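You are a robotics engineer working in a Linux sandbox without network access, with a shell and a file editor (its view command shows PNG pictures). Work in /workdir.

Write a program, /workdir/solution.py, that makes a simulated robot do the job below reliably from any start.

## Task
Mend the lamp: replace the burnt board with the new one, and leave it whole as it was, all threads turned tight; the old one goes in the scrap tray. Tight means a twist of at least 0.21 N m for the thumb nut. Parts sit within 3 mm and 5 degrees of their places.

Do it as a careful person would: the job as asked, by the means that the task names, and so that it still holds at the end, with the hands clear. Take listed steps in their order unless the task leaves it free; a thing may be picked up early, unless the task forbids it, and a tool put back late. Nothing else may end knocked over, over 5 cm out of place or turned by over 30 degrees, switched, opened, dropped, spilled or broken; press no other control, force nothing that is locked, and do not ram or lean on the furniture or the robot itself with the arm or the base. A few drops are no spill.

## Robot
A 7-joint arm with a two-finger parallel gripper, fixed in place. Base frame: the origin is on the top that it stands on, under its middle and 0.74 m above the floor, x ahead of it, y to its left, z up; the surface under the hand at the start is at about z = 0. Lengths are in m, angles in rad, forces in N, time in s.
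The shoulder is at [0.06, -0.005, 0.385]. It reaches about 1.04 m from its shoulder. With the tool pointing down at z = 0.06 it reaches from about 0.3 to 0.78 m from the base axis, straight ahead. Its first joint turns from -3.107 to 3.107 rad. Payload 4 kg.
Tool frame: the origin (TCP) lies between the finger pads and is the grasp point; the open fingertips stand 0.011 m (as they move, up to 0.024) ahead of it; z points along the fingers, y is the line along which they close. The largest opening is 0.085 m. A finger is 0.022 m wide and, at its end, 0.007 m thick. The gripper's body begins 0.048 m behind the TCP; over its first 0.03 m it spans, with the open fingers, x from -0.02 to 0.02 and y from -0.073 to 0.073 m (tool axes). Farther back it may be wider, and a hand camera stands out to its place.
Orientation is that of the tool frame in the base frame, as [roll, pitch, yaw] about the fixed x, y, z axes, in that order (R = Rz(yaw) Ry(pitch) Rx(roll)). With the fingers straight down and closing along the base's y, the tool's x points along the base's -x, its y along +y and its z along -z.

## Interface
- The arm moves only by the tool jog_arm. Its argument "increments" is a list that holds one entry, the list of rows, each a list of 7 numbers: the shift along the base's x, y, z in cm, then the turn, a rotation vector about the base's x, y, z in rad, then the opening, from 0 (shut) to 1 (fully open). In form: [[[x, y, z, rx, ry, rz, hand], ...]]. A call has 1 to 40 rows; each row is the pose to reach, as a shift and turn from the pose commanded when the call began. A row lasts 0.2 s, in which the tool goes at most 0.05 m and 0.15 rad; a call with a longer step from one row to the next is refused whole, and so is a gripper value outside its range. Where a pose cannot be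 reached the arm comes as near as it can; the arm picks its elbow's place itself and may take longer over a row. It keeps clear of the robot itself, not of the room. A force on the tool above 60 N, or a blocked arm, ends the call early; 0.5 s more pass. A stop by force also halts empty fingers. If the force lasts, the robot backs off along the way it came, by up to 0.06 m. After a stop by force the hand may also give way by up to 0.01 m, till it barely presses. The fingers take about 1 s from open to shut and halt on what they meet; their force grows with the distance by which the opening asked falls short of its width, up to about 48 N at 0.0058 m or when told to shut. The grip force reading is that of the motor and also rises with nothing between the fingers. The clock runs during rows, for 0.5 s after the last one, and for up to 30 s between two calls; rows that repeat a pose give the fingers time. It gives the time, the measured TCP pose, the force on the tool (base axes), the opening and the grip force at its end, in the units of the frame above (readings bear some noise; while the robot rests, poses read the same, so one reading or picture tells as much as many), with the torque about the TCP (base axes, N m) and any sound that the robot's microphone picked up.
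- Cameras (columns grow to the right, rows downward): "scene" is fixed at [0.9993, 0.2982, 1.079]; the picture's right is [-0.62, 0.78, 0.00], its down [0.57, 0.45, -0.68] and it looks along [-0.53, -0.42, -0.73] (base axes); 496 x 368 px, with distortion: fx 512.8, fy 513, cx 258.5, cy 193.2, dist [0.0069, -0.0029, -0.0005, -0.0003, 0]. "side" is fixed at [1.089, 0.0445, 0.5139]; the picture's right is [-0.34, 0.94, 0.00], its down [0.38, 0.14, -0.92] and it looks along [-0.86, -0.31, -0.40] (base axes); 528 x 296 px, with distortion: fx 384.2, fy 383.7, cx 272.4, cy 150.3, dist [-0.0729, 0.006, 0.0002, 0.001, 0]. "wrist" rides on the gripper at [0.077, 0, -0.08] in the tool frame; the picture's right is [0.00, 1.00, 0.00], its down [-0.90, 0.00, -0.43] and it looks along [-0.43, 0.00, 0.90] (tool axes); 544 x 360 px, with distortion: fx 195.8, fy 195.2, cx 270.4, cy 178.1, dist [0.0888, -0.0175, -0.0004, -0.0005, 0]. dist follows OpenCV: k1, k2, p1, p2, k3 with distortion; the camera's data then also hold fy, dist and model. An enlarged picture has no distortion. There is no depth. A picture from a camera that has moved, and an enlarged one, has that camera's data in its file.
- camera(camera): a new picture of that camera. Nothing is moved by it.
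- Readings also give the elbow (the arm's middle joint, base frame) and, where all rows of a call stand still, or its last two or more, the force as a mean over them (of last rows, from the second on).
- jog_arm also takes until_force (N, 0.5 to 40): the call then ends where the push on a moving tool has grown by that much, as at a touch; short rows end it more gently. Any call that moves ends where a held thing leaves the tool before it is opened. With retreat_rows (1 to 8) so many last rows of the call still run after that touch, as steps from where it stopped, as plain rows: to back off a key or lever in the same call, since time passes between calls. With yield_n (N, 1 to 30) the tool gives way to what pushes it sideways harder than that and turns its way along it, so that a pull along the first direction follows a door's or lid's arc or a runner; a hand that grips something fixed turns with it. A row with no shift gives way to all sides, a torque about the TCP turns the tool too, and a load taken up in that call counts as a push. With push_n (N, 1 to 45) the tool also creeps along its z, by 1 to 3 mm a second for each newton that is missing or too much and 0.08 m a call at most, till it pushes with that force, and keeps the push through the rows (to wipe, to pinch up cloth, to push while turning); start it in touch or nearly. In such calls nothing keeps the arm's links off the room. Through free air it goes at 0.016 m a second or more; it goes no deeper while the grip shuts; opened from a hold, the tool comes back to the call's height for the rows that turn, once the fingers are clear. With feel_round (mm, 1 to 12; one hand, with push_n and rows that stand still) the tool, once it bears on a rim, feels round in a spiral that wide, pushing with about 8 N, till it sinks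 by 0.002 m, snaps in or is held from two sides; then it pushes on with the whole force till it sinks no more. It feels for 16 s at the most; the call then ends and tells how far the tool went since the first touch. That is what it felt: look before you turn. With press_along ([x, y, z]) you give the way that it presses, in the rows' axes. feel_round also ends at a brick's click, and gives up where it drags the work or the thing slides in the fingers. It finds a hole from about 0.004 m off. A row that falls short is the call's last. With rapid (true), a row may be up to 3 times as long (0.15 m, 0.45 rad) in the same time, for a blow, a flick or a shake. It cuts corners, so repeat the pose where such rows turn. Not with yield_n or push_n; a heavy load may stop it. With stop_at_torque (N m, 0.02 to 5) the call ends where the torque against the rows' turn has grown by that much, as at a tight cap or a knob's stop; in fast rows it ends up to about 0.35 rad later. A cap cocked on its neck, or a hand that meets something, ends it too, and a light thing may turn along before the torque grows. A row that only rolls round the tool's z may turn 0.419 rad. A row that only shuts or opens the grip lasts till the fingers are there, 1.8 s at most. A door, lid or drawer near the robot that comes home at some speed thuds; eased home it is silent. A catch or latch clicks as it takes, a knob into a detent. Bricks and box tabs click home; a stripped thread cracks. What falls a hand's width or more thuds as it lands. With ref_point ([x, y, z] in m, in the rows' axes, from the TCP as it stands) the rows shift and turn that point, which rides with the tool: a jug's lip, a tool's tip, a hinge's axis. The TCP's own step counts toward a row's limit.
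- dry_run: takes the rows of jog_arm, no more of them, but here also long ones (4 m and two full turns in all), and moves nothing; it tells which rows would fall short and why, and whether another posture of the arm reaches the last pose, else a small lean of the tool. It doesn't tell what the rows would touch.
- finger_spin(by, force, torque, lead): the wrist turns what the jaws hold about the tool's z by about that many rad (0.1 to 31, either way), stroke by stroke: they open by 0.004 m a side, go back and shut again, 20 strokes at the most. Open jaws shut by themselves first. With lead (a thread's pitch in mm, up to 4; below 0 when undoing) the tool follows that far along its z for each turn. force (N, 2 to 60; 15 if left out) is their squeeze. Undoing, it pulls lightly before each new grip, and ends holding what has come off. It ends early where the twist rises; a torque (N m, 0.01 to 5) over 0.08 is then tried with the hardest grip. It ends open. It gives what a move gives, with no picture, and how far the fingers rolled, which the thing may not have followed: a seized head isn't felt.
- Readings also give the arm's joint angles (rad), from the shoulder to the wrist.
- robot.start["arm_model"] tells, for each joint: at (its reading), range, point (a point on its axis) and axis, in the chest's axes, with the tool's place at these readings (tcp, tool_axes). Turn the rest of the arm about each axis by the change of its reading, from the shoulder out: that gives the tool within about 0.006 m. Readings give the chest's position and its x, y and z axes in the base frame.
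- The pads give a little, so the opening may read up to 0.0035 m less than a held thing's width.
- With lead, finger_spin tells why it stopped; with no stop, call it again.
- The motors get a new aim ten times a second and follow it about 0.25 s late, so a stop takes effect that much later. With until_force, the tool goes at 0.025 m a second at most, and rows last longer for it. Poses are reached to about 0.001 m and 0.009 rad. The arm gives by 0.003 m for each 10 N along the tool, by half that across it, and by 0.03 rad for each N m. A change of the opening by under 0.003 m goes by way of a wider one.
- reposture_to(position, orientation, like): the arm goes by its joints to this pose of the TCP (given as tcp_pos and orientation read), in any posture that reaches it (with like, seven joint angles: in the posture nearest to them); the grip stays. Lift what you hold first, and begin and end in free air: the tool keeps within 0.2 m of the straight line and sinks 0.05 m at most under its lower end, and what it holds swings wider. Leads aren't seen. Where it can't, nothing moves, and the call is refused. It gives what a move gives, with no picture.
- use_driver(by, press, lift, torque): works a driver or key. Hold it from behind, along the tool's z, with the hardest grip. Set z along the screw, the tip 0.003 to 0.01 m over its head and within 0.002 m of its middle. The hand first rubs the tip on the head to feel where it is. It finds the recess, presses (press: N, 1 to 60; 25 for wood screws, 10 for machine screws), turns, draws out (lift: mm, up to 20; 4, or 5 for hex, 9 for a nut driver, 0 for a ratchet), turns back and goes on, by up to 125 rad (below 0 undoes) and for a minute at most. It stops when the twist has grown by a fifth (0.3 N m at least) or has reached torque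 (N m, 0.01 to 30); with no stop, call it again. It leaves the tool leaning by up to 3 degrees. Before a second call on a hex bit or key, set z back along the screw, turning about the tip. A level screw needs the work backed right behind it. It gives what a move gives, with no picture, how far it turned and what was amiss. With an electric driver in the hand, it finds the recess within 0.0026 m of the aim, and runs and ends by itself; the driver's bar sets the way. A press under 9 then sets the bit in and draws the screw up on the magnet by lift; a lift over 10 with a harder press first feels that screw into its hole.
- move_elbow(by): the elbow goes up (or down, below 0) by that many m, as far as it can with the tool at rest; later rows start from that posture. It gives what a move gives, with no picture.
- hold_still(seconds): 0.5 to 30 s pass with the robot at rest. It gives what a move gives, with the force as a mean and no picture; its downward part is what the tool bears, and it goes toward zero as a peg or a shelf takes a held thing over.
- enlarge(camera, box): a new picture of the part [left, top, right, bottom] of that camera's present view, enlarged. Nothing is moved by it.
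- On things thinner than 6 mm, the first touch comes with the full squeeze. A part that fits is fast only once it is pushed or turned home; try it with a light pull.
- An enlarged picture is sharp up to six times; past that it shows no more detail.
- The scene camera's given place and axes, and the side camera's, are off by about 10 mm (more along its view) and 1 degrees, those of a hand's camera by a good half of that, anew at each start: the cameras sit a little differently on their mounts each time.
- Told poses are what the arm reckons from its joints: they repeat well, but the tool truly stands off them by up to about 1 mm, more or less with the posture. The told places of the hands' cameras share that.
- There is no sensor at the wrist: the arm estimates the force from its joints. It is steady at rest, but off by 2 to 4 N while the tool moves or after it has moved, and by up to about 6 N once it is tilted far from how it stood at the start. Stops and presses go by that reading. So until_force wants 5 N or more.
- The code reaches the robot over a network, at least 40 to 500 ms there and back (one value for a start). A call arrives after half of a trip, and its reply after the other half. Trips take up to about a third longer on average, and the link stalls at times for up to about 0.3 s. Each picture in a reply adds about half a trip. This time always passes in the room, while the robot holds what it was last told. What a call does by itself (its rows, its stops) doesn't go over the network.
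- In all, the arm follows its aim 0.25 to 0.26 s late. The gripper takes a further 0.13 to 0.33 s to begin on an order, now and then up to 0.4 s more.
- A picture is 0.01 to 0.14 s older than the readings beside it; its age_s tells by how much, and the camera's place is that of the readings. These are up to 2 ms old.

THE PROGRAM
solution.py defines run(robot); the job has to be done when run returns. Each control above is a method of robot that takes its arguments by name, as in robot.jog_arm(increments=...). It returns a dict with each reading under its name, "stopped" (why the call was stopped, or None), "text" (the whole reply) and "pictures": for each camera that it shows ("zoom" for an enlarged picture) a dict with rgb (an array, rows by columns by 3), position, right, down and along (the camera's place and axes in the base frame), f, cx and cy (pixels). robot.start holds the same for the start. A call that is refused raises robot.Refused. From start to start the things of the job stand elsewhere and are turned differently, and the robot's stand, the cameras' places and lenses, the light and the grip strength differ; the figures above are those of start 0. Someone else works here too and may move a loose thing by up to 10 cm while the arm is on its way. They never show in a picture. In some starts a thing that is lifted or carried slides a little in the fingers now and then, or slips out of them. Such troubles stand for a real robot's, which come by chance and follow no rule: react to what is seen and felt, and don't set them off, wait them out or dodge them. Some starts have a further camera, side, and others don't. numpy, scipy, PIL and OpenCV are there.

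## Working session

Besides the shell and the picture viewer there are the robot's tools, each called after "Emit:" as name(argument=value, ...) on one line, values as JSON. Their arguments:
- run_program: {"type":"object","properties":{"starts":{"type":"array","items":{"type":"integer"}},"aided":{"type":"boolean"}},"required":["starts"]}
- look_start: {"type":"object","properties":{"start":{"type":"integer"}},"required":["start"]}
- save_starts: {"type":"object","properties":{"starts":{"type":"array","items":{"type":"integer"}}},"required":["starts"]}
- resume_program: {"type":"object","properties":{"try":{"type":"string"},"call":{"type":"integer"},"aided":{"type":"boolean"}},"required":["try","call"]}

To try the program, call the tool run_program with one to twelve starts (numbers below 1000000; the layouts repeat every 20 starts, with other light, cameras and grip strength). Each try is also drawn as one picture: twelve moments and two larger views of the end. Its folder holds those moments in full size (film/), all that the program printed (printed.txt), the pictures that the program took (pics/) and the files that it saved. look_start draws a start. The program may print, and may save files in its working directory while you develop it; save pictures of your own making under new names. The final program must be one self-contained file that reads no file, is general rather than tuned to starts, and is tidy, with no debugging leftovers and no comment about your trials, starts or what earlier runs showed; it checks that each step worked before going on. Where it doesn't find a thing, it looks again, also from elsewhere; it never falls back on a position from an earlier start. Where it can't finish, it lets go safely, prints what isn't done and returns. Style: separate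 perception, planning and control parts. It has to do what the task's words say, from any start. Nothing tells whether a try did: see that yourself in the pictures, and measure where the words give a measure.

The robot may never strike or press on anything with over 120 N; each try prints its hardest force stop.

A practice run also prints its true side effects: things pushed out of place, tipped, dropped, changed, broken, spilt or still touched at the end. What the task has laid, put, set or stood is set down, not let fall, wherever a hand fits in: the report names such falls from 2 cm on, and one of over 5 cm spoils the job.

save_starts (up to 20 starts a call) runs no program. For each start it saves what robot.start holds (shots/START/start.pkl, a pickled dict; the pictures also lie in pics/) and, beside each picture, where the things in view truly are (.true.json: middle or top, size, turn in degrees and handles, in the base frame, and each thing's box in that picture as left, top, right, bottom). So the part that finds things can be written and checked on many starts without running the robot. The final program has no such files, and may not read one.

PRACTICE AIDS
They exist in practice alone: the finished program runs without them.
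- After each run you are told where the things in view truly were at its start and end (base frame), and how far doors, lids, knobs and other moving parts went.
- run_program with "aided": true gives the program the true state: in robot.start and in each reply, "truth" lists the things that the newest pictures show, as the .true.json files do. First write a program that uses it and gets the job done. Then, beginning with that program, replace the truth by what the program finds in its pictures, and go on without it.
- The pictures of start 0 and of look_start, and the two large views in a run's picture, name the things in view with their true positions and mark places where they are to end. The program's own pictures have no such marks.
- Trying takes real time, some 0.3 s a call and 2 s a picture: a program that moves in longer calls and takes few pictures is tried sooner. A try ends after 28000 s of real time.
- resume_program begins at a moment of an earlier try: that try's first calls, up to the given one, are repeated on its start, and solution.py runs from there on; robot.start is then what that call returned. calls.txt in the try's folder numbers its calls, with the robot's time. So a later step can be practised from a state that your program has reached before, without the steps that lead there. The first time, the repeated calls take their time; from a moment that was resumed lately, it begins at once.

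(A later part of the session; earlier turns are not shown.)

```bash
cd /workdir && cat src/20_vision.py src/25_colour.py
```

```text
# ======================================================================================
# Perception: pictures and edge fitting
# ======================================================================================

def sample(image, pixels):
    """The image's values at (column, row) positions of any leading shape, interpolated."""
    flat = np.nan_to_num(pixels.reshape(-1, 2), nan=-1.0).astype(np.float32)
    count = len(flat)
    grid = np.resize(flat, (count // 1024 + 1, 1024, 2))
    values = cv2.remap(image, grid, None, cv2.INTER_LINEAR, borderMode=cv2.BORDER_CONSTANT)
    return values.reshape(-1, *image.shape[2:])[:count].reshape(pixels.shape[:-1] + image.shape[2:])


class View:
    """One picture with its camera. told is the camera's pose as reported, pose the best estimate.

    Edges are sought in steps of grain pixels, so that a close-up is searched about as far as a plain picture.
    """

    def __init__(self, picture, tone=None):
        self.rgb = picture["rgb"].astype(np.float32)
        self.tone = bench_tone(self.rgb) if tone is None else tone
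        self.classes = {name: image.astype(np.float32) for name, image in colour_classes(self.rgb, self.tone).items()}
        self.focal = np.array([picture["f"], picture.get("fy", picture["f"])])
        self.centre = np.array([picture["cx"], picture["cy"]])
        self.dist = np.array(picture.get("dist", np.zeros(5)), float)
        axes = np.array([picture["right"], picture["down"], picture["along"]]).T
        self.told = pose(picture["position"], Rotation.from_matrix(axes).as_matrix())
        self.pose = self.told
        self.grain = max(1.0, self.focal[0] / 300)
        self.shades = 220 * np.sqrt(cv2.GaussianBlur(self.rgb, (0, 0), 0.6 * self.grain - 0.5) / 128 + 0.08)
        self.open = np.ones(self.rgb.shape[:2], np.float32)

    def project(self, points, camera=None):
        """Pixels of base-frame points; points behind or far beside the camera fall off the picture."""
        camera = self.pose if camera is None else camera
        local = (np.asarray(points) - camera[:3, 3]) @ camera[:3, :3]
        depth = np.maximum(local[..., 2], 1e-3)
        x, y = local[..., 0] / depth, local[..., 1] / depth
        square = np.minimum(x * x + y * y, 3.0)
        k1, k2, p1, p2, k3 = self.dist
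        radial = 1 + square * (k1 + square * (k2 + square * k3))
        u = x * radial + 2 * p1 * x * y + p2 * (square + 2 * x * x)
        v = y * radial + p1 * (square + 2 * y * y) + 2 * p2 * x * y
        pixels = np.clip(np.stack([u, v], -1) * self.focal + self.centre, -5000, 5000)
        return np.where(local[..., 2:] > 1e-3, pixels, -5000.0)

    def rays(self, pixels):
        """Directions, in the base frame, in which these pixels look."""
        matrix = np.array([[self.focal[0], 0, self.centre[0]], [0, self.focal[1], self.centre[1]], [0, 0, 1]])
        flat = cv2.undistortPoints(np.asarray(pixels, float).reshape(-1, 1, 2), matrix, self.dist)[:, 0]
        return np.column_stack([flat, np.ones(len(flat))]) @ self.pose[:3, :3].T

    def on_level(self, pixels, z):
        """Where the pixels' rays reach a height."""
        rays, eye = self.rays(pixels), self.pose[:3, 3]
        return eye + rays * ((z - eye[2]) / np.minimum(rays[:, 2], -1e-3))[:, None]

    def paint(self, solids):
        """The mask of convex solids, given by their corners in the base frame."""
        mask = np.zeros(self.rgb.shape[:2], np.uint8)
        for corners in solids:
            pairs = np.array(list(itertools.combinations(corners, 2))) if len(corners) <= 16 else None
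            points = corners if pairs is None else np.concatenate([corners, pairs.mean(1)])
            ahead = (points - self.pose[:3, 3]) @ self.pose[:3, 2] > 5 * MM
            if ahead.sum() >= 3:
                hull = cv2.convexHull(np.round(self.project(points[ahead]) * 8).astype(np.int32))
                cv2.fillConvexPoly(mask, hull, 1, shift=3)
        return mask

    def without(self, solids):
        """The same view with these solids masked out."""
        view = copy.copy(self)
        view.open = self.open * (1 - cv2.dilate(self.paint(solids), np.ones((7, 7), np.uint8)))
        return view

    def shows(self, pixels):
        return sample(self.open, pixels) > 0.99


# The mix of red, green and blue that rises from a part's surroundings into the part.
TINT_MIX = {"amber": (1, -0.3, -0.7), "copper": (1, -0.2, -0.8), "blue": (-1, 0.2, 0.8), "red": (1, -0.8, -0.2)}


def visible_wires(shape, place, view, camera=None):
    """The wire points that face the camera: their indices, pixels, normals and whether they are outline.

    The normals lie in the picture; on the outline they point away from the part.
    """
    camera = view.pose if camera is None else camera
    points, tangents, faces, others = shape.wires.transpose(1, 0, 2)
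    sight = apply(inverse(place), camera[:3, 3]) - points
    sight /= np.linalg.norm(sight, axis=1, keepdims=True)
    facing, other_facing = (sight * faces).sum(1), (sight * others).sum(1)
    outline = (facing > 0) != (other_facing > 0)
    visible = outline | (np.minimum(facing, other_facing) > 0.25)
    if shape.round:
        run = (NUT_NECK - points[:, 2]) / (sight[:, 2] + 1e-9)
        under_head = np.linalg.norm((points + run[:, None] * sight)[:, :2], axis=1) < NUT_HEAD + 1 * MM
        visible &= ~((points[:, 2] < NUT_NECK - 1 * MM) & (run > 0) & under_head)
        visible &= (np.abs(tangents[:, 2]) < 0.5) | outline & (np.abs(sight[:, 2]) < 0.8)
    index = np.flatnonzero(visible)
    pixels, along, out = (view.project(apply(place, points[index] + step), camera)
                          for step in (0, MM * tangents[index], MM * (faces + others)[index]))
    along -= pixels
    normals = along[:, ::-1] * (1, -1) / np.maximum(np.linalg.norm(along, axis=1, keepdims=True), 1e-6)
    normals *= np.where(((out - pixels) * normals).sum(1) < 0, -1, 1)[:, None]
    shown = view.shows(pixels + 2 * normals) & view.shows(pixels - 2 * normals)
    return index[shown], pixels[shown], normals[shown], outline[index][shown]


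def search_edges(view, shape, pixels, normals, outline, reach):
    """For each wire point, the offset (in grains) along its normal to the likeliest edge, and that edge's contrast."""
    step = 0.5
    offsets = np.arange(-reach - 1, reach + 1.01, step)
    spots = pixels[:, None] + view.grain * offsets[None, :, None] * normals[:, None]
    colours = sample(view.shades, spots)
    slope = colours[:, 2:] - colours[:, :-2]
    contrast = np.linalg.norm(slope, axis=2)
    if shape.tint in TINT_MIX and shape is not BURNT_BOARD:
        inward = -slope @ np.array(TINT_MIX[shape.tint], np.float32)
        contrast = np.where(outline[:, None], contrast * np.clip(0.25 + 3 * inward / (contrast + 2), 0.25, 1), contrast)
    shown = view.shows(spots)
    contrast = contrast * (shown[:, 2:] & shown[:, :-2])
    before, middle, after = contrast[:, :-2], contrast[:, 1:-1], contrast[:, 2:]
    offsets = offsets[2:-2]
    peaks = np.sqrt(middle) * ((middle >= before) & (middle >= after)) * np.exp(-0.5 * (offsets / reach) ** 2)
    rows, best = np.arange(len(pixels)), peaks.argmax(1)
    a, b, c = before[rows, best], middle[rows, best], after[rows, best]
    fine = np.clip(0.5 * (a - c) / np.minimum(a - 2 * b + c, -1e-3), -0.5, 0.5)
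    return offsets[best] + step * fine, b * (peaks[rows, best] > 0)


def wire_weights(shape, index, outline):
    """What each wire point counts among the edges that run along a part and among those across it."""
    along = np.abs(shape.wires[index, 1, 0]) > 0.75
    return np.column_stack([along, ~along]) * np.where(outline, 1.0, 0.3)[:, None]


def edge_support(items):
    """How well wire models lie on edges, from 0 to 1; items lists (view, camera pose, shape, shape's pose).

    The few edges that run across a part count as much as the many that run along it.
    """
    hits, counts = np.zeros(2), np.zeros(2)
    for view, camera, shape, place in items:
        index, pixels, normals, outline = visible_wires(shape, place, view, camera)
        if len(index):
            offset, contrast = search_edges(view, shape, pixels, normals, outline, 2)
            above_grain = ramp(contrast * sample(view.shades, pixels).mean(1) / 220, 3, 7)
            weights = wire_weights(shape, index, outline)
            hits, counts = hits + (ramp(np.abs(offset), 1.4, 0.6) * above_grain) @ weights, counts + weights.sum(0)
    return float(np.sqrt(np.prod(hits / np.maximum(counts, 4))))


def fit_edges(scene, spread, reaches):
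    """Finds the parameters that lay the wire models on the pictures' edges.

    scene(parameters) lists (view, camera pose, shape, shape's pose); the parameters start at zero and
    are expected within spread. Returns them with the support that the edges give them.
    """
    spread, scaled = np.asarray(spread, float), np.zeros(len(spread))
    for reach in reaches:
        matches = []
        for number, (view, camera, shape, place) in enumerate(scene(scaled * spread)):
            index, pixels, normals, outline = visible_wires(shape, place, view, camera)
            if len(index):
                offset, contrast = search_edges(view, shape, pixels, normals, outline, reach)
                weight = ramp(contrast, 3, 15) * np.where(outline, 1.0, 0.4)
                normals = normals / view.grain
                matches.append((number, shape.wires[index, 0], normals, (pixels * normals).sum(1) + offset, weight))
        if not matches:
            break

        def misfit(values):
            items = scene(values * spread)
            return np.concatenate([(items[n][0].project(apply(items[n][3], points), items[n][1]) * normals).sum(1) - goal
                                   for n, points, normals, goal, _ in matches])

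        weights = np.concatenate([match[4] for match in matches])
        residual = misfit(scaled)
        slopes = np.stack([(misfit(scaled + 1e-3 * e) - residual) / 1e-3 for e in np.eye(len(scaled))], 1)
        change = np.zeros(len(scaled))
        for softness in np.geomspace(reach, max(0.25 * reach, 0.4), 5):
            trust = weights / (1 + ((residual + slopes @ change) / softness) ** 2) ** 2
            weighted = slopes * trust[:, None]
            change = -np.linalg.solve(weighted.T @ slopes + np.eye(len(scaled)), weighted.T @ residual + scaled)
        scaled = scaled + change
    return scaled * spread, edge_support(scene(scaled * spread))


def edge_scores(shape, place, others, views):
    """A quick rating of many poses close to one pose, by the contrast across their wires."""
    sums, counts = np.zeros((len(others), 2)), np.zeros(2)
    for view in views:
        index, _, normals, outline = visible_wires(shape, place, view)
        if len(index):
            pixels = view.project(apply_all(others, shape.wires[index, 0]))
            inner, outer = (pixels + side * view.grain * normals for side in (-1.2, 1.2))
            contrast = np.linalg.norm(sample(view.shades, inner) - sample(view.shades, outer), axis=2)
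            contrast *= view.shows(inner) & view.shows(outer)
            weights = wire_weights(shape, index, outline)
            sums, counts = sums + (contrast / (contrast + 15)) @ weights, counts + weights.sum(0)
    return np.sqrt(np.prod(sums / np.maximum(counts, 7), axis=1))


def fit_pose(shape, guess, views, spread, axes):
    """Refines a thing's pose; spread says how far it may shift along and turn about the axes.

    Where the plain fit is weak, it is started again from the best of many poses round it.
    """
    def fit(start, reaches):
        twist, support = fit_edges(lambda t: [(v, v.pose, shape, moved(start, t, axes)) for v in views], spread, reaches)
        return moved(start, twist, axes), support

    place, support = fit(guess, (6, 4, 3, 2, 2))
    if support < 0.9:
        scatter = spread * ((1, 1, 1, 1, 1, 0) if shape.round else (2, 0.05, 1.3, 0.3, 1.7, 0.05))
        twists = np.random.default_rng(0).normal(size=(2500, 6)) * scatter
        others = moved_all(place, twists, axes)
        scores = edge_scores(shape, place, others, views)
        for _ in range(3):
            best = scores.argmax()
            other, other_support = fit(others[best], (3, 2, 2))
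            if other_support > support + 0.03:
                place, support = other, other_support
            scores[np.linalg.norm((twists - twists[best]) * (1, 1, 1, 0.05, 0.05, 0.05), axis=1) < 3 * MM] = 0
    return place, support


def calibrate(views, guess):
    """The closed lamp's pose and the wrist camera's error on its mount, from views all round it.

    Returns them with the support that the edges give them.
    """
    def fit(lamp):
        def unpack(values):
            return moved(lamp, np.r_[values[:3], 0, 0, values[3]], np.eye(3)), pose(values[4:7], turn(values[7:]))

        def scene(values):
            place, error = unpack(values)
            things = [(SHIELD, place @ pose(Z * SEAT_HEIGHT[SHIELD]))]
            things += [(NUT, place @ pose((s * STUD_X, 0, SEAT_HEIGHT[NUT]))) for s in (-1, 1)]
            return [(view, view.told @ error, *thing) for view in views for thing in things]

        spread = [0.02, 0.02, 0.3 * MM, 5 * DEG] + [6 * MM] * 3 + [0.7 * DEG] * 3
        values, support = fit_edges(scene, spread, (12, 10, 8, 6, 4, 3, 2, 2, 1.5))
        return (*unpack(values), support)

    return max((fit(guess @ pose(X * shift)) for shift in np.arange(-3, 4) * 0.012), key=lambda result: result[2])


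# ======================================================================================
# Perception: colours, searching and the lie of the bench
# ======================================================================================

def ramp(value, zero, one):
    return np.clip((value - zero) / (one - zero), 0, 1)


def log_colours(rgb):
    """Redness and blueness against green, and lightness, all as logarithms."""
    smooth = cv2.GaussianBlur(rgb, (0, 0), 0.8) + 4
    return np.log(smooth[..., 0] / smooth[..., 1]), np.log(smooth[..., 2] / smooth[..., 1]), np.log(smooth.mean(2))


def bench_tone(rgb):
    """The bench's log colour: the bluest of the common greys in a wide picture."""
    red, blue, light = log_colours(rgb)
    lit = light > np.log(45)
    counts, reds, blues = np.histogram2d(red[lit], blue[lit], bins=40, range=[[-0.28, 0.12], [-0.18, 0.22]])
    counts = ndimage.gaussian_filter(counts, 1.5, mode="constant")
    peaks = np.argwhere((counts == ndimage.maximum_filter(counts, 5)) & (counts >= 0.15 * counts.max()))
    i, j = max(peaks, key=lambda peak: peak[1] - peak[0])
    near = lit & (np.hypot(red - reds[i] - 0.005, blue - blues[j] - 0.005) < 0.04)
    return np.array([np.median(c[near]) for c in (red, blue, light)]) if near.any() else np.array([0, 0, np.log(128)])


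def colour_classes(rgb, tone):
    """How much each pixel belongs to each class of colour, judged against the bench's tone."""
    red, blue, light = (channel - float(level) for channel, level in zip(log_colours(rgb), tone))
    glare = ramp(light, 0.3, 0.45) * ramp(red - blue, 0.06, 0.12)
    grey = ramp(red - blue, 0.07, 0.13) * ramp(red, 0.32, 0.22) * ramp(blue, -0.45, -0.33)
    green = ramp(red, 0.09, 0.03) * ramp(blue, -0.11, -0.19)
    return {
        "bench": ramp(np.abs(red - blue), 0.115, 0.075) * ramp(np.abs(red + blue), 0.13, 0.08) * ramp(light, -1.1, -0.8),
        "floor": ramp(red, 0.13, 0.08) * ramp(blue, -0.2, -0.26) * ramp(light, -1.1, -0.8),
        "amber": np.maximum(ramp(red, 0.45, 0.7) * ramp(blue, -0.45, -0.75), 0.3 * glare),
        "copper": ramp(red, 0.17, 0.3) * ramp(blue, -0.16, -0.3) * ramp(blue, -1.4, -1.0) * ramp(red + blue, 0.75, 0.5),
        "red": ramp(red, 0.45, 0.7) * ramp(blue, -0.5, -0.3),
        "blue": ramp(blue - red, 0.15, 0.3),
        "metal": np.maximum(grey * ramp(light, -1.6, -1.2), glare),
        "black": np.maximum(grey * ramp(light, 0.1, -0.15), ramp(light, -0.8, -1.1) * ramp(np.abs(red), 0.45, 0.3)),
        "circuit": np.maximum(green, 0.8 * glare),
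        "scorched": np.maximum(ramp(red - blue, 0.2, 0.35) * (1 - green), np.maximum(ramp(light, -0.8, -1.1), 0.6 * glare)),
    }


def likeness(shape, places, views, apart=True):
    """How well each of these poses (n x 4 x 4) of a shape explains the views' colours, up to 1.

    With apart, the colour must also end where the shape does.
    """
    def mean(view, name, points):
        pixels = view.project(points)
        seen = sample(view.open, pixels)
        return (sample(view.classes[name], pixels) * seen).sum(1) / (seen.sum(1) + 1e-6), seen.mean(1)

    tinted, middle = apply_all(places, shape.tinted), apply_all(places, shape.middle)
    fringe = places[:, None, :3, 3] + shape.fringe if shape.round else apply_all(places, shape.fringe)
    total, weight = 0.0, 0.0
    for view in views:
        inside, seen = mean(view, shape.tint, tinted)
        if shape.face:
            shows_face = ((view.pose[:3, 3] - places[:, :3, 3]) * places[:, :3, 2]).sum(1) > 0.03
            top = np.where(shows_face, mean(view, shape.face, middle)[0], mean(view, shape.tint, middle)[0])
            inside = np.sqrt(inside * top)
        if apart:
            inside = inside * (1 - mean(view, shape.tint, fringe)[0]) * (0.8 + 0.2 * mean(view, "bench", fringe)[0])
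        total, weight = total + seen ** 2 * inside, weight + seen ** 2
    return total / np.maximum(weight, 0.7 if apart else 0.15)


def resting_height(shape, attitude):
    return -(shape.corners @ attitude[2]).min()


def hunches(shape, views, attitude, level, count=6000):
    """Poses at a given attitude and height that each lay one tinted point on a pixel of that tint."""
    random, found = np.random.default_rng(1), []
    for view in views:
        pixels = np.argwhere(view.classes[shape.tint] * view.open > 0.6)[:, ::-1]
        if len(pixels):
            places = np.tile(np.eye(4), (count, 1, 1))
            places[:, :3, :3] = Rotation.from_rotvec(np.outer(random.uniform(-np.pi, np.pi, count), Z)).as_matrix() @ attitude
            anchors = np.einsum("nij,nj->ni", places[:, :3, :3], random.choice(shape.tinted, count))
            places[:, :3, 3] = view.on_level(random.choice(pixels, count), level + anchors[:, 2]) - anchors
            places[:, 2, 3] = level
            found.append(places)
    return np.concatenate(found) if found else np.zeros((0, 4, 4))


def polish(shape, place, views, spread, axes=np.eye(3), rounds=7):
    """Climbs to the likeliest pose nearby; spread is per shift along and turn about the axes."""
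    random, centre, spread = np.random.default_rng(2), np.zeros(6), np.asarray(spread, float)
    for _ in range(rounds):
        twists = centre + random.normal(size=(200, 6)) * spread
        elite = twists[np.argsort(-likeness(shape, moved_all(place, twists, axes), views))[:20]]
        centre, spread = elite.mean(0), 0.8 * elite.std(0) + 0.2 * spread
    place = moved(place, centre, axes)
    return place, float(likeness(shape, place[None], views)[0])


def search(shape, views, level=None, attitude=np.eye(3), allowed=None, count=3):
    """The likeliest few places of a shape that lies level, as (pose, likeness), the best first."""
    level = resting_height(shape, attitude) if level is None else level
    places = hunches(shape, views, attitude, level)
    places = places[np.linalg.norm(places[:, :2, 3], axis=1) < 1.2]
    places = places[allowed(places[:, :3, 3])] if allowed else places
    scores = likeness(shape, places, views) if len(places) else np.zeros(0)
    found = []
    while len(found) < count and len(scores) and scores.max() > 0.1:
        best = places[scores.argmax()]
        found.append(polish(shape, best, views, [6 * MM, 6 * MM, 0, 0, 0, 6 * DEG]))
        scores[np.linalg.norm(places[:, :3, 3] - best[:3, 3], axis=1) < 0.6 * shape.size[0] + 0.01] = 0
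    return sorted(found, key=lambda item: -item[1])


class Terrain:
    """Heights over the bench. Whatever a ray crosses on its way to the bench or the floor is free."""

    CELL, CORNER, CELLS, TALL = 5 * MM, np.array([-0.5, -1.0]), 400, 0.29

    def __init__(self):
        steps = np.arange(self.CELLS) * self.CELL
        self.points = np.stack(np.meshgrid(steps + self.CORNER[0], steps + self.CORNER[1], [0.0], indexing="ij"), -1)[:, :, 0]
        self.height = np.full((self.CELLS,) * 2, self.TALL, np.float32)
        self.bench = np.zeros(self.height.shape, bool)

    def at(self, grid, points):
        cells = np.clip(np.rint((points[..., :2] - self.CORNER) / self.CELL).astype(int), 0, self.CELLS - 1)
        return grid[cells[..., 0], cells[..., 1]]

    def footprint(self, corners, margin=0.0):
        mask = np.zeros(self.height.shape, np.uint8)
        outline = cv2.convexHull(np.rint((corners[:, 1::-1] - self.CORNER[::-1]) / self.CELL * 8).astype(np.int32))
        cv2.fillConvexPoly(mask, outline, 1, shift=3)
        if margin:
            cv2.polylines(mask, [outline], True, 1, int(round(2 * margin / self.CELL)), shift=3)
        return mask > 0

    def carve(self, view):
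        def solid_area(name):
            mask = (cv2.GaussianBlur(view.classes[name], (0, 0), 1.5) > 0.5).astype(np.uint8)
            mask = cv2.morphologyEx(mask, cv2.MORPH_CLOSE, np.ones((5, 5), np.uint8))
            return cv2.morphologyEx(mask, cv2.MORPH_OPEN, np.ones((7, 7), np.uint8))

        bench, floor = solid_area("bench"), solid_area("floor")
        ground = cv2.morphologyEx(bench | floor, cv2.MORPH_CLOSE, np.ones((5, 5), np.uint8))
        ground, bench = (cv2.erode(mask * view.open, np.ones((3, 3), np.uint8)) for mask in (ground, bench))
        eye = view.pose[:3, 3]
        sideways = np.linalg.norm(self.points[..., :2] - eye[:2], axis=2)
        for level in np.arange(0, min(self.TALL, eye[2] - 0.05), 0.01):
            cells = np.nonzero((self.height > level) & (sideways < 1.3 * (eye[2] - level)))
            free = sample(ground, view.project(self.points[cells] + level * Z)) > 0.99
            self.height[cells[0][free], cells[1][free]] = level
        cells = np.nonzero(sideways < 1.3 * eye[2])
        self.bench[cells] |= sample(bench, view.project(self.points[cells])) > 0.99

    def explain(self, corners):
        """Takes a known thing out of the heights: its model stands in for it."""
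        under = self.footprint(corners)
        beside = self.footprint(corners, 0.02) & (self.height < corners[:, 2].max() + 0.03)
        self.height[under | beside] = 0
        self.bench |= under | beside

    def block(self, corners, height):
        """Enters something that was felt but not seen."""
        under = self.footprint(corners)
        self.height[under] = np.maximum(self.height[under], height)

    def surface(self, solids):
        """The heights, widened by a cell, with these known solids on them."""
        grid = ndimage.maximum_filter(self.height, 3)
        for corners in solids:
            under = self.footprint(corners)
            grid[under] = np.maximum(grid[under], corners[:, 2].max())
        return grid
```

```bash
cd /workdir && cat src/30_recognise.py src/50_control.py src/60_scout.py
```

```text
# ======================================================================================
# Perception: telling where a thing is
# ======================================================================================

WRIST_MOUNT = pose((0.077, 0, -0.08), turn(-Y * 0.446) @ turn(Z * np.pi / 2))
UPRIGHT, ON_RIM, ON_SIDE, UPSIDE_DOWN = (turn(X * angle * DEG) for angle in (0, 53, 90, 180))

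# How far a fit may shift and turn a thing: level on the bench, lying anyhow, and between the fingers.
LEVEL = np.array([8 * MM, 8 * MM, 0.1 * MM, 0.05 * DEG, 0.05 * DEG, 5 * DEG])
FREE = np.array([4 * MM, 4 * MM, 3 * MM, 3 * DEG, 3 * DEG, 3 * DEG])
GRIPPED = np.array([4 * MM, 0.3 * MM, 3 * MM, 0.2 * DEG, 4 * DEG, 0.3 * DEG])

Sighting = collections.namedtuple("Sighting", "pose quality")
SURE, LIKELY = 0.6, 0.45


def examine(shape, guess, views, spread, axes=None, apart=False):
    """Fits a guess to the edges and rates the outcome by edges and colour, from 0 to 1."""
    axes = turn(Z * bearing(guess[:3, 0])) if axes is None else axes
    place, support = fit_pose(shape, guess, views, spread, axes)
    colour = likeness(shape, place[None], views, apart)[0]
    return Sighting(place, support * float(ramp(colour, 0.1, 0.6)))


def rests_on_bench(shape, place):
    return abs(place[2, 3] - resting_height(shape, place[:3, :3])) < 1 * MM and (
        shape.round or np.abs(place[2, :3]).max() > np.cos(1 * DEG))


def confirm(shape, expected, views, level):
    """Looks for a thing just where it is expected; level says that its height and tilt should be as expected."""
    sighting = examine(shape, expected, views, LEVEL if level else FREE / 2)
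    if sighting.quality < 0.75:
        other = examine(shape, expected, views, FREE)
        sighting = other if other.quality > sighting.quality + 0.15 else sighting
    return sighting


def attitudes(shape):
    """The ways in which a thing can lie on the bench and be told apart."""
    if shape is TRAY:
        return [UPRIGHT]
    if shape.round:
        return [UPRIGHT, ON_SIDE, UPSIDE_DOWN, ON_RIM]
    return [UPRIGHT, ON_SIDE] if shape.reversible else [UPRIGHT, ON_SIDE, UPSIDE_DOWN]


def find_flat(shape, views, allowed):
    """Sightings of a thing that lies on the bench where allowed(positions) holds.

    Colour does not tell which way a tipped nut points, so its edges are tried all round.
    """
    sightings = []
    for attitude in attitudes(shape):
        tipped = shape.round and abs(attitude[2, 2]) < 0.9
        for place, _ in search(shape, views, None, attitude, allowed, 2):
            guesses = [turned(place, Z * angle, apply(place, 3 * MM * Z)) for angle in np.arange(12 if tipped else 1) * np.pi / 6]
            spread = LEVEL * (1, 1, 1, 1, 1, 2 if tipped else 1)
            sightings.append(max((examine(shape, guess, views, spread, apart=shape.round) for guess in guesses),
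                                 key=lambda sighting: sighting.quality))
    return sightings


def find_propped(shape, views, allowed):
    """Sightings of a thing that leans on something or lies on it."""
    sightings = []
    for attitude, level in itertools.product(attitudes(shape), (0.018, 0.04, 0.068, 0.095, 0.12)):
        for place, _ in search(shape, views, level, attitude, allowed, 1):
            place, score = polish(shape, place, views, [0.008, 0.008, 0.012, 0.25, 0.25, 0.1], rounds=10)
            if score > 0.25:
                place = examine(shape, place, views, 2 * FREE).pose
                place, quality = examine(shape, place, views, FREE, apart=shape.round)
                sightings.append(Sighting(place, 0.92 * quality))
    return sightings


def find_in_hand(shape, expected, view, tool):
    """Looks for a held thing, which may have slid along the pads or swung between them."""
    axes, spread = tool[:3, :3], GRIPPED * (1, 1, 0.6, 1, 0.1, 1) if shape.round else GRIPPED
    sighting = examine(shape, expected, [view], spread, axes)
    if sighting.quality < 0.7:
        other = examine(shape, polish(shape, expected, [view], 3 * GRIPPED, axes)[0], [view], spread, axes)
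        sighting = other if other.quality > sighting.quality + 0.1 else sighting
    return sighting


class Cameras:
    """Takes pictures, with the wrist camera's calibration applied and the fingers masked out."""

    def __init__(self, robot):
        self.robot, self.mount_error, self.tone = robot, np.eye(4), None
        self.fixed = [name for name in robot.start["pictures"] if name != "wrist"]

    def wrist_view(self, picture, opening):
        view = View(picture, self.tone)
        view.pose = view.told @ self.mount_error
        return view.without([apply(view.told @ inverse(WRIST_MOUNT), solid) for solid in finger_solids(opening)])

    def wrist(self, opening):
        self.latest = self.wrist_view(self.robot.camera(camera="wrist")["pictures"]["wrist"], opening)
        return self.latest

    def close_up(self, points, opening):
        """An enlarged wrist picture round some points, from where the latest one was taken."""
        height, width = self.latest.open.shape
        pixels = self.latest.project(points)
        middle, half = pixels.mean(0), max(np.ptp(pixels, axis=0).max() * 0.6 + 20, 55) * np.array([1.4, 1])
        low = np.clip(middle - half, 0, np.maximum((width, height) - 2 * half, 0))
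        box = [int(v) for v in np.r_[low, np.minimum(low + 2 * half, (width, height))]]
        return self.wrist_view(self.robot.enlarge(camera="wrist", box=box)["pictures"]["zoom"], opening)

    def room(self):
        return [View(self.robot.camera(camera=name)["pictures"][name]) for name in self.fixed]


# ======================================================================================
# Control
# ======================================================================================

class Arm:
    """Moves the arm through poses and keeps its latest readings."""

    ROW_TIME, MOST_ROWS = 0.2, 38

    def __init__(self, robot):
        self.robot = robot
        self.read(robot.start)
        self.opening = min(self.width, FULL_OPENING)

    def read(self, reply):
        self.tool = pose(reply["tcp_pos"], Rotation.from_euler("xyz", reply["orientation"]).as_matrix())
        self.width, self.joints = reply["gripper_width"], np.array(reply["joint angles"])
        self.force, self.moment = np.array(reply["force"]), np.array(reply["moment"])
        return reply["stopped"]

    def jog(self, twists, **options):
        """Runs rows of (shift, turn) from the commanded pose. Returns whether a stop asked for came."""
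        rows = [[*(100 * float(v) for v in t[:3]), *(float(v) for v in t[3:]), float(self.opening / FULL_OPENING)] for t in twists]
        try:
            stopped = self.read(self.robot.jog_arm(increments=[rows], **options))
        except self.robot.Refused as refusal:
            raise Trouble(f"a move was refused: {refusal}")
        if stopped and "left the tool" in stopped:
            raise Trouble("the thing slipped out of the fingers")
        if stopped and not options:
            raise Trouble(f"the arm was stopped: {stopped}")
        return bool(stopped)

    def follow(self, poses, speed=0.15, **options):
        """Goes through the poses in straight steps; the last row is repeated so that the arm is at rest."""
        steps, previous = [], self.tool
        for goal in poses:
            shift, swing = goal[:3, 3] - previous[:3, 3], turn_between(previous, goal)
            count = int(max(np.linalg.norm(shift) / (speed * self.ROW_TIME), np.linalg.norm(swing) / 0.125)) + 1
            steps += [moved(previous, np.r_[shift, swing] * (k + 1) / count, np.eye(3)) for k in range(count)]
            previous = goal
        while steps:
            twists = [np.r_[step[:3, 3] - self.tool[:3, 3], turn_between(self.tool, step)] for step in steps[:self.MOST_ROWS]]
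            count = next((k for k, twist in enumerate(twists) if k and np.linalg.norm(twist[3:]) > 2.8), len(twists))
            if np.linalg.norm(twists[0][:3]) > 0.048 or np.linalg.norm(twists[0][3:]) > 0.148:
                raise Trouble("the arm fell short of its path")
            if self.jog(twists[:count] + [twists[count - 1]], **options):
                return True
            steps = steps[count:]
        return False

    def error(self, goal):
        """How far the tool is off a pose, as the shift of a point a bar's half length from the TCP."""
        return distance(self.tool, goal) + 0.08 * np.linalg.norm(turn_between(self.tool, goal))

    def settle(self, goal, tolerance=0.4 * MM):
        for _ in range(3):
            if self.error(goal) > tolerance:
                self.follow([goal], 0.08)
        if self.error(goal) > 5 * MM:
            raise Trouble("the arm does not reach its aim")

    def shift(self, vector, speed=0.08, **options):
        return self.follow([shifted(self.tool, vector)], speed, **options)

    def feel(self, vector, force=6.0):
        """Moves slowly till the tool meets something. Returns whether it did."""
        return self.shift(vector, 0.02, until_force=force)

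    def set_opening(self, opening):
        if abs(opening - self.opening) > 1e-4:
            self.opening = opening
            self.jog([np.zeros(6)] * 2)

    def clamped(self):
        """Whether the fingers have shut on something."""
        return self.opening == 0 and self.width > 0.008

    def roll(self, angle, rise=0.0, step=0.3, **options):
        """Turns about the upright through the TCP, anticlockwise from above."""
        count = int(abs(angle) / step) + 1
        return self.jog([np.r_[0, 0, rise, 0, 0, angle] * (k + 1) / count for k in range(count)], **options)

    def strain(self, angle):
        """Turns a little about the upright and stays there. Returns the moment about it."""
        self.jog([np.r_[0, 0, 0, 0, 0, angle]] * 3)
        return self.moment[2]

    def feel_round(self, width):
        """Spirals the held part on what it bears on till it sinks."""
        self.jog([np.zeros(6)] * 3, push_n=10, feel_round=width / MM, press_along=[0, 0, -1])

    def reposture(self, goal):
        angles = Rotation.from_matrix(goal[:3, :3]).as_euler("xyz")
        try:
            self.read(self.robot.reposture_to(position=goal[:3, 3].tolist(), orientation=angles.tolist(),
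                                              like=[float(q) for q in posture(goal)]))
        except self.robot.Refused as refusal:
            raise Trouble(f"the arm cannot change its posture: {refusal}")

    def askew(self):
        """Turning the hand swings the elbow aside; this tells whether it has strayed by more than that."""
        return abs(self.joints[2] + 0.45 * polar(self.tool)[3]) > 0.8 or abs(self.joints[4]) > 1.7


# ======================================================================================
# Skills: getting about and finding things
# ======================================================================================

class Scout:
    """Moves the hand over the bench and finds things on it."""

    def __init__(self, robot):
        self.arm, self.cameras, self.plan = Arm(robot), Cameras(robot), Planner()
        self.held, self.grip = None, None

    def travel(self, goal):
        """Goes to a tool pose: up as far as needed, round, and down."""
        arm, body = self.arm, hand_points(round(self.arm.width, 3))
        if self.held:
            body = np.concatenate([body, apply(self.grip, self.held.shape.body)])
            clear = self.plan.from_under_stand(arm.tool, body, self.held)
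            if distance(clear, arm.tool) > 0 and arm.follow([clear], 0.025, until_force=16):
                raise Trouble(f"the {self.held.name} is caught under the stand")
        if arm.error(goal) > 0.01:
            route = self.plan.route(arm.tool, goal, body, self.held)
            arm.follow(route[:1] + route + route[-1:], 0.14 if self.held else 0.2)
        arm.follow([goal], 0.1)

    def go(self, goal):
        """Travels to a tool pose; with an empty hand, a posture that has strayed is first set right."""
        if not self.held and self.arm.askew():
            above = overhead(self.arm.tool)
            with contextlib.suppress(Trouble):
                self.travel(above)
            with contextlib.suppress(Trouble):
                if self.arm.tool[2, 3] > SAFE_HEIGHT - 0.03:
                    self.arm.reposture(above)
        self.travel(goal)

    def look(self):
        """A wrist picture; with an empty hand it also adds to the map."""
        view = self.cameras.wrist(self.arm.width)
        if not self.held and self.plan.lamp is not None:
            self.plan.terrain.carve(view)
        return view

    def look_at(self, target, yaw, away):
        """Goes to look at a point, coming nearer as the map shows room for it."""
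        self.arm.set_opening(FULL_OPENING)
        view = None
        for _ in range(4):
            goal = self.plan.viewpoint(target, yaw, away)
            if view is not None and distance(goal, pose(target)) > distance(self.arm.tool, pose(target)) - 0.02:
                break
            self.go(goal)
            view = self.look()
        return view

    def detail(self, shape, centre, view):
        """The view itself, or a close-up round a point for a small thing."""
        return self.cameras.close_up(shape.corners + centre, self.arm.width) if shape.round else view

    def confirm(self, thing, views):
        """Looks for a thing just where it should be."""
        if not thing.handled:
            return examine(thing.shape, thing.pose, views, LEVEL)
        level = thing.pose[2, 2] > np.cos(0.2 * DEG) or rests_on_bench(thing.shape, thing.pose)
        return confirm(thing.shape, thing.pose, views, level and not (thing.shape.round and thing.seated()))

    def accept(self, thing, sighting):
        """Takes a sighting as the thing's pose, keeping its ends as they were."""
        place = sighting.pose
        if thing.shape.reversible and place[2, 2] < 0:
            place = place @ pose(rotation=UPSIDE_DOWN)
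        if thing.pose is not None and place[:3, 0] @ thing.pose[:3, 0] < 0:
            place = place @ pose(rotation=turn(Z * np.pi))
        thing.pose, thing.lost = place, False
        if rests_on_bench(thing.shape, place):
            self.plan.terrain.explain(apply(place, thing.shape.corners))

    def sightings(self, thing, views, allowed):
        """Where the views suggest that a thing lies, the likeliest first."""
        def possible(found):
            return [sighting for sighting in found if self.plan.could_rest(thing, sighting.pose)]

        lamp = self.plan.lamp_solids(thing)
        found = possible(find_flat(thing.shape, [view.without(lamp) for view in views], allowed))
        if thing.handled and not any(sighting.quality > 0.85 for sighting in found):
            found += possible(find_propped(thing.shape, views, allowed))
        if thing.seat is not None:
            found.append(examine(thing.shape, thing.seat, views, FREE))
        overturned = 1.0 if thing.handled else 0.65
        return sorted(found, key=lambda sighting: -sighting.quality * (1 if sighting.pose[2, 2] > 0.7 else overturned))

    def study(self, thing, target, close):
        """Looks at a place from three sides, widely or from close by, and returns the sightings of a thing."""
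        views, away = [], 0.11 if close and thing.shape is not TRAY else 0.22
        for swing in np.array([1.2, 0, -1.2]) * (1 if polar(self.arm.tool)[3] > 0 else -1):
            with contextlib.suppress(Trouble):
                view = self.look_at(target, azimuth(target) + swing, away)
                views.append(self.detail(thing.shape, target, view) if close else view)
        return self.sightings(thing, views, self.plan.elsewhere(thing, target, 0.1 if close else 0.6)) if views else []

    def stations(self, thing):
        """Places to search round: where the thing was, where the fixed cameras point, and all along the bench."""
        if thing.pose is not None:
            yield thing.pose[:3, 3] * (1, 1, 0)
        allowed = self.plan.elsewhere(thing, self.plan.lamp[:3, 3], 0.8, mapped=False)
        hints = [hint for view in self.cameras.room() for hint in search(thing.shape, [view], allowed=allowed, count=1)]
        yield from (place[:3, 3] for place, score in sorted(hints, key=lambda hint: -hint[1]) if score > 0.45)
        yield from apply(self.plan.lamp, [(x, 0, 0) for x in (0, -0.3, 0.3)])

    def hunt(self, thing):
        """Searches for a thing, and follows up the best leads from close by."""
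        runner_up = Sighting(None, 0.0)
        for station in self.stations(thing):
            visited = []
            for lead in self.study(thing, station, close=False):
                if lead.quality > 0.2 and len(visited) < 3 and all(distance(lead.pose, p) > 0.04 for p in visited):
                    visited.append(lead.pose)
                    for sighting in self.study(thing, lead.pose[:3, 3], close=True)[:1]:
                        if sighting.quality > SURE:
                            return self.accept(thing, sighting)
                        runner_up = max(runner_up, sighting, key=lambda s: s.quality)
        if runner_up.quality < LIKELY:
            raise GiveUp(f"the {thing.name} is nowhere to be seen")
        self.accept(thing, runner_up)

    def locate(self, thing):
        """Measures a thing from close by, searching for it if it is not where it should be.

        A second view is added unless the first one clearly shows it at the height expected.
        """
        if not thing.lost:
            centre, views = thing.pose[:3, 3], []
            yaw = outward(bearing(self.plan.lamp[:3, 0] if thing.shape.round else thing.pose[:3, 0]), centre)
            for swing in (0, -0.9 if wrap(yaw - azimuth(centre)) > 0 else 0.9):
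                view = self.look_at(centre, yaw + swing, 0.16 if thing.shape is TRAY else 0.1)
                views.append(self.detail(thing.shape, centre, view))
                sighting = self.confirm(thing, views)
                if sighting.quality > SURE and (swing or abs(sighting.pose[2, 3] - centre[2]) < 1.5 * MM):
                    return self.accept(thing, sighting)
        self.hunt(thing)
```

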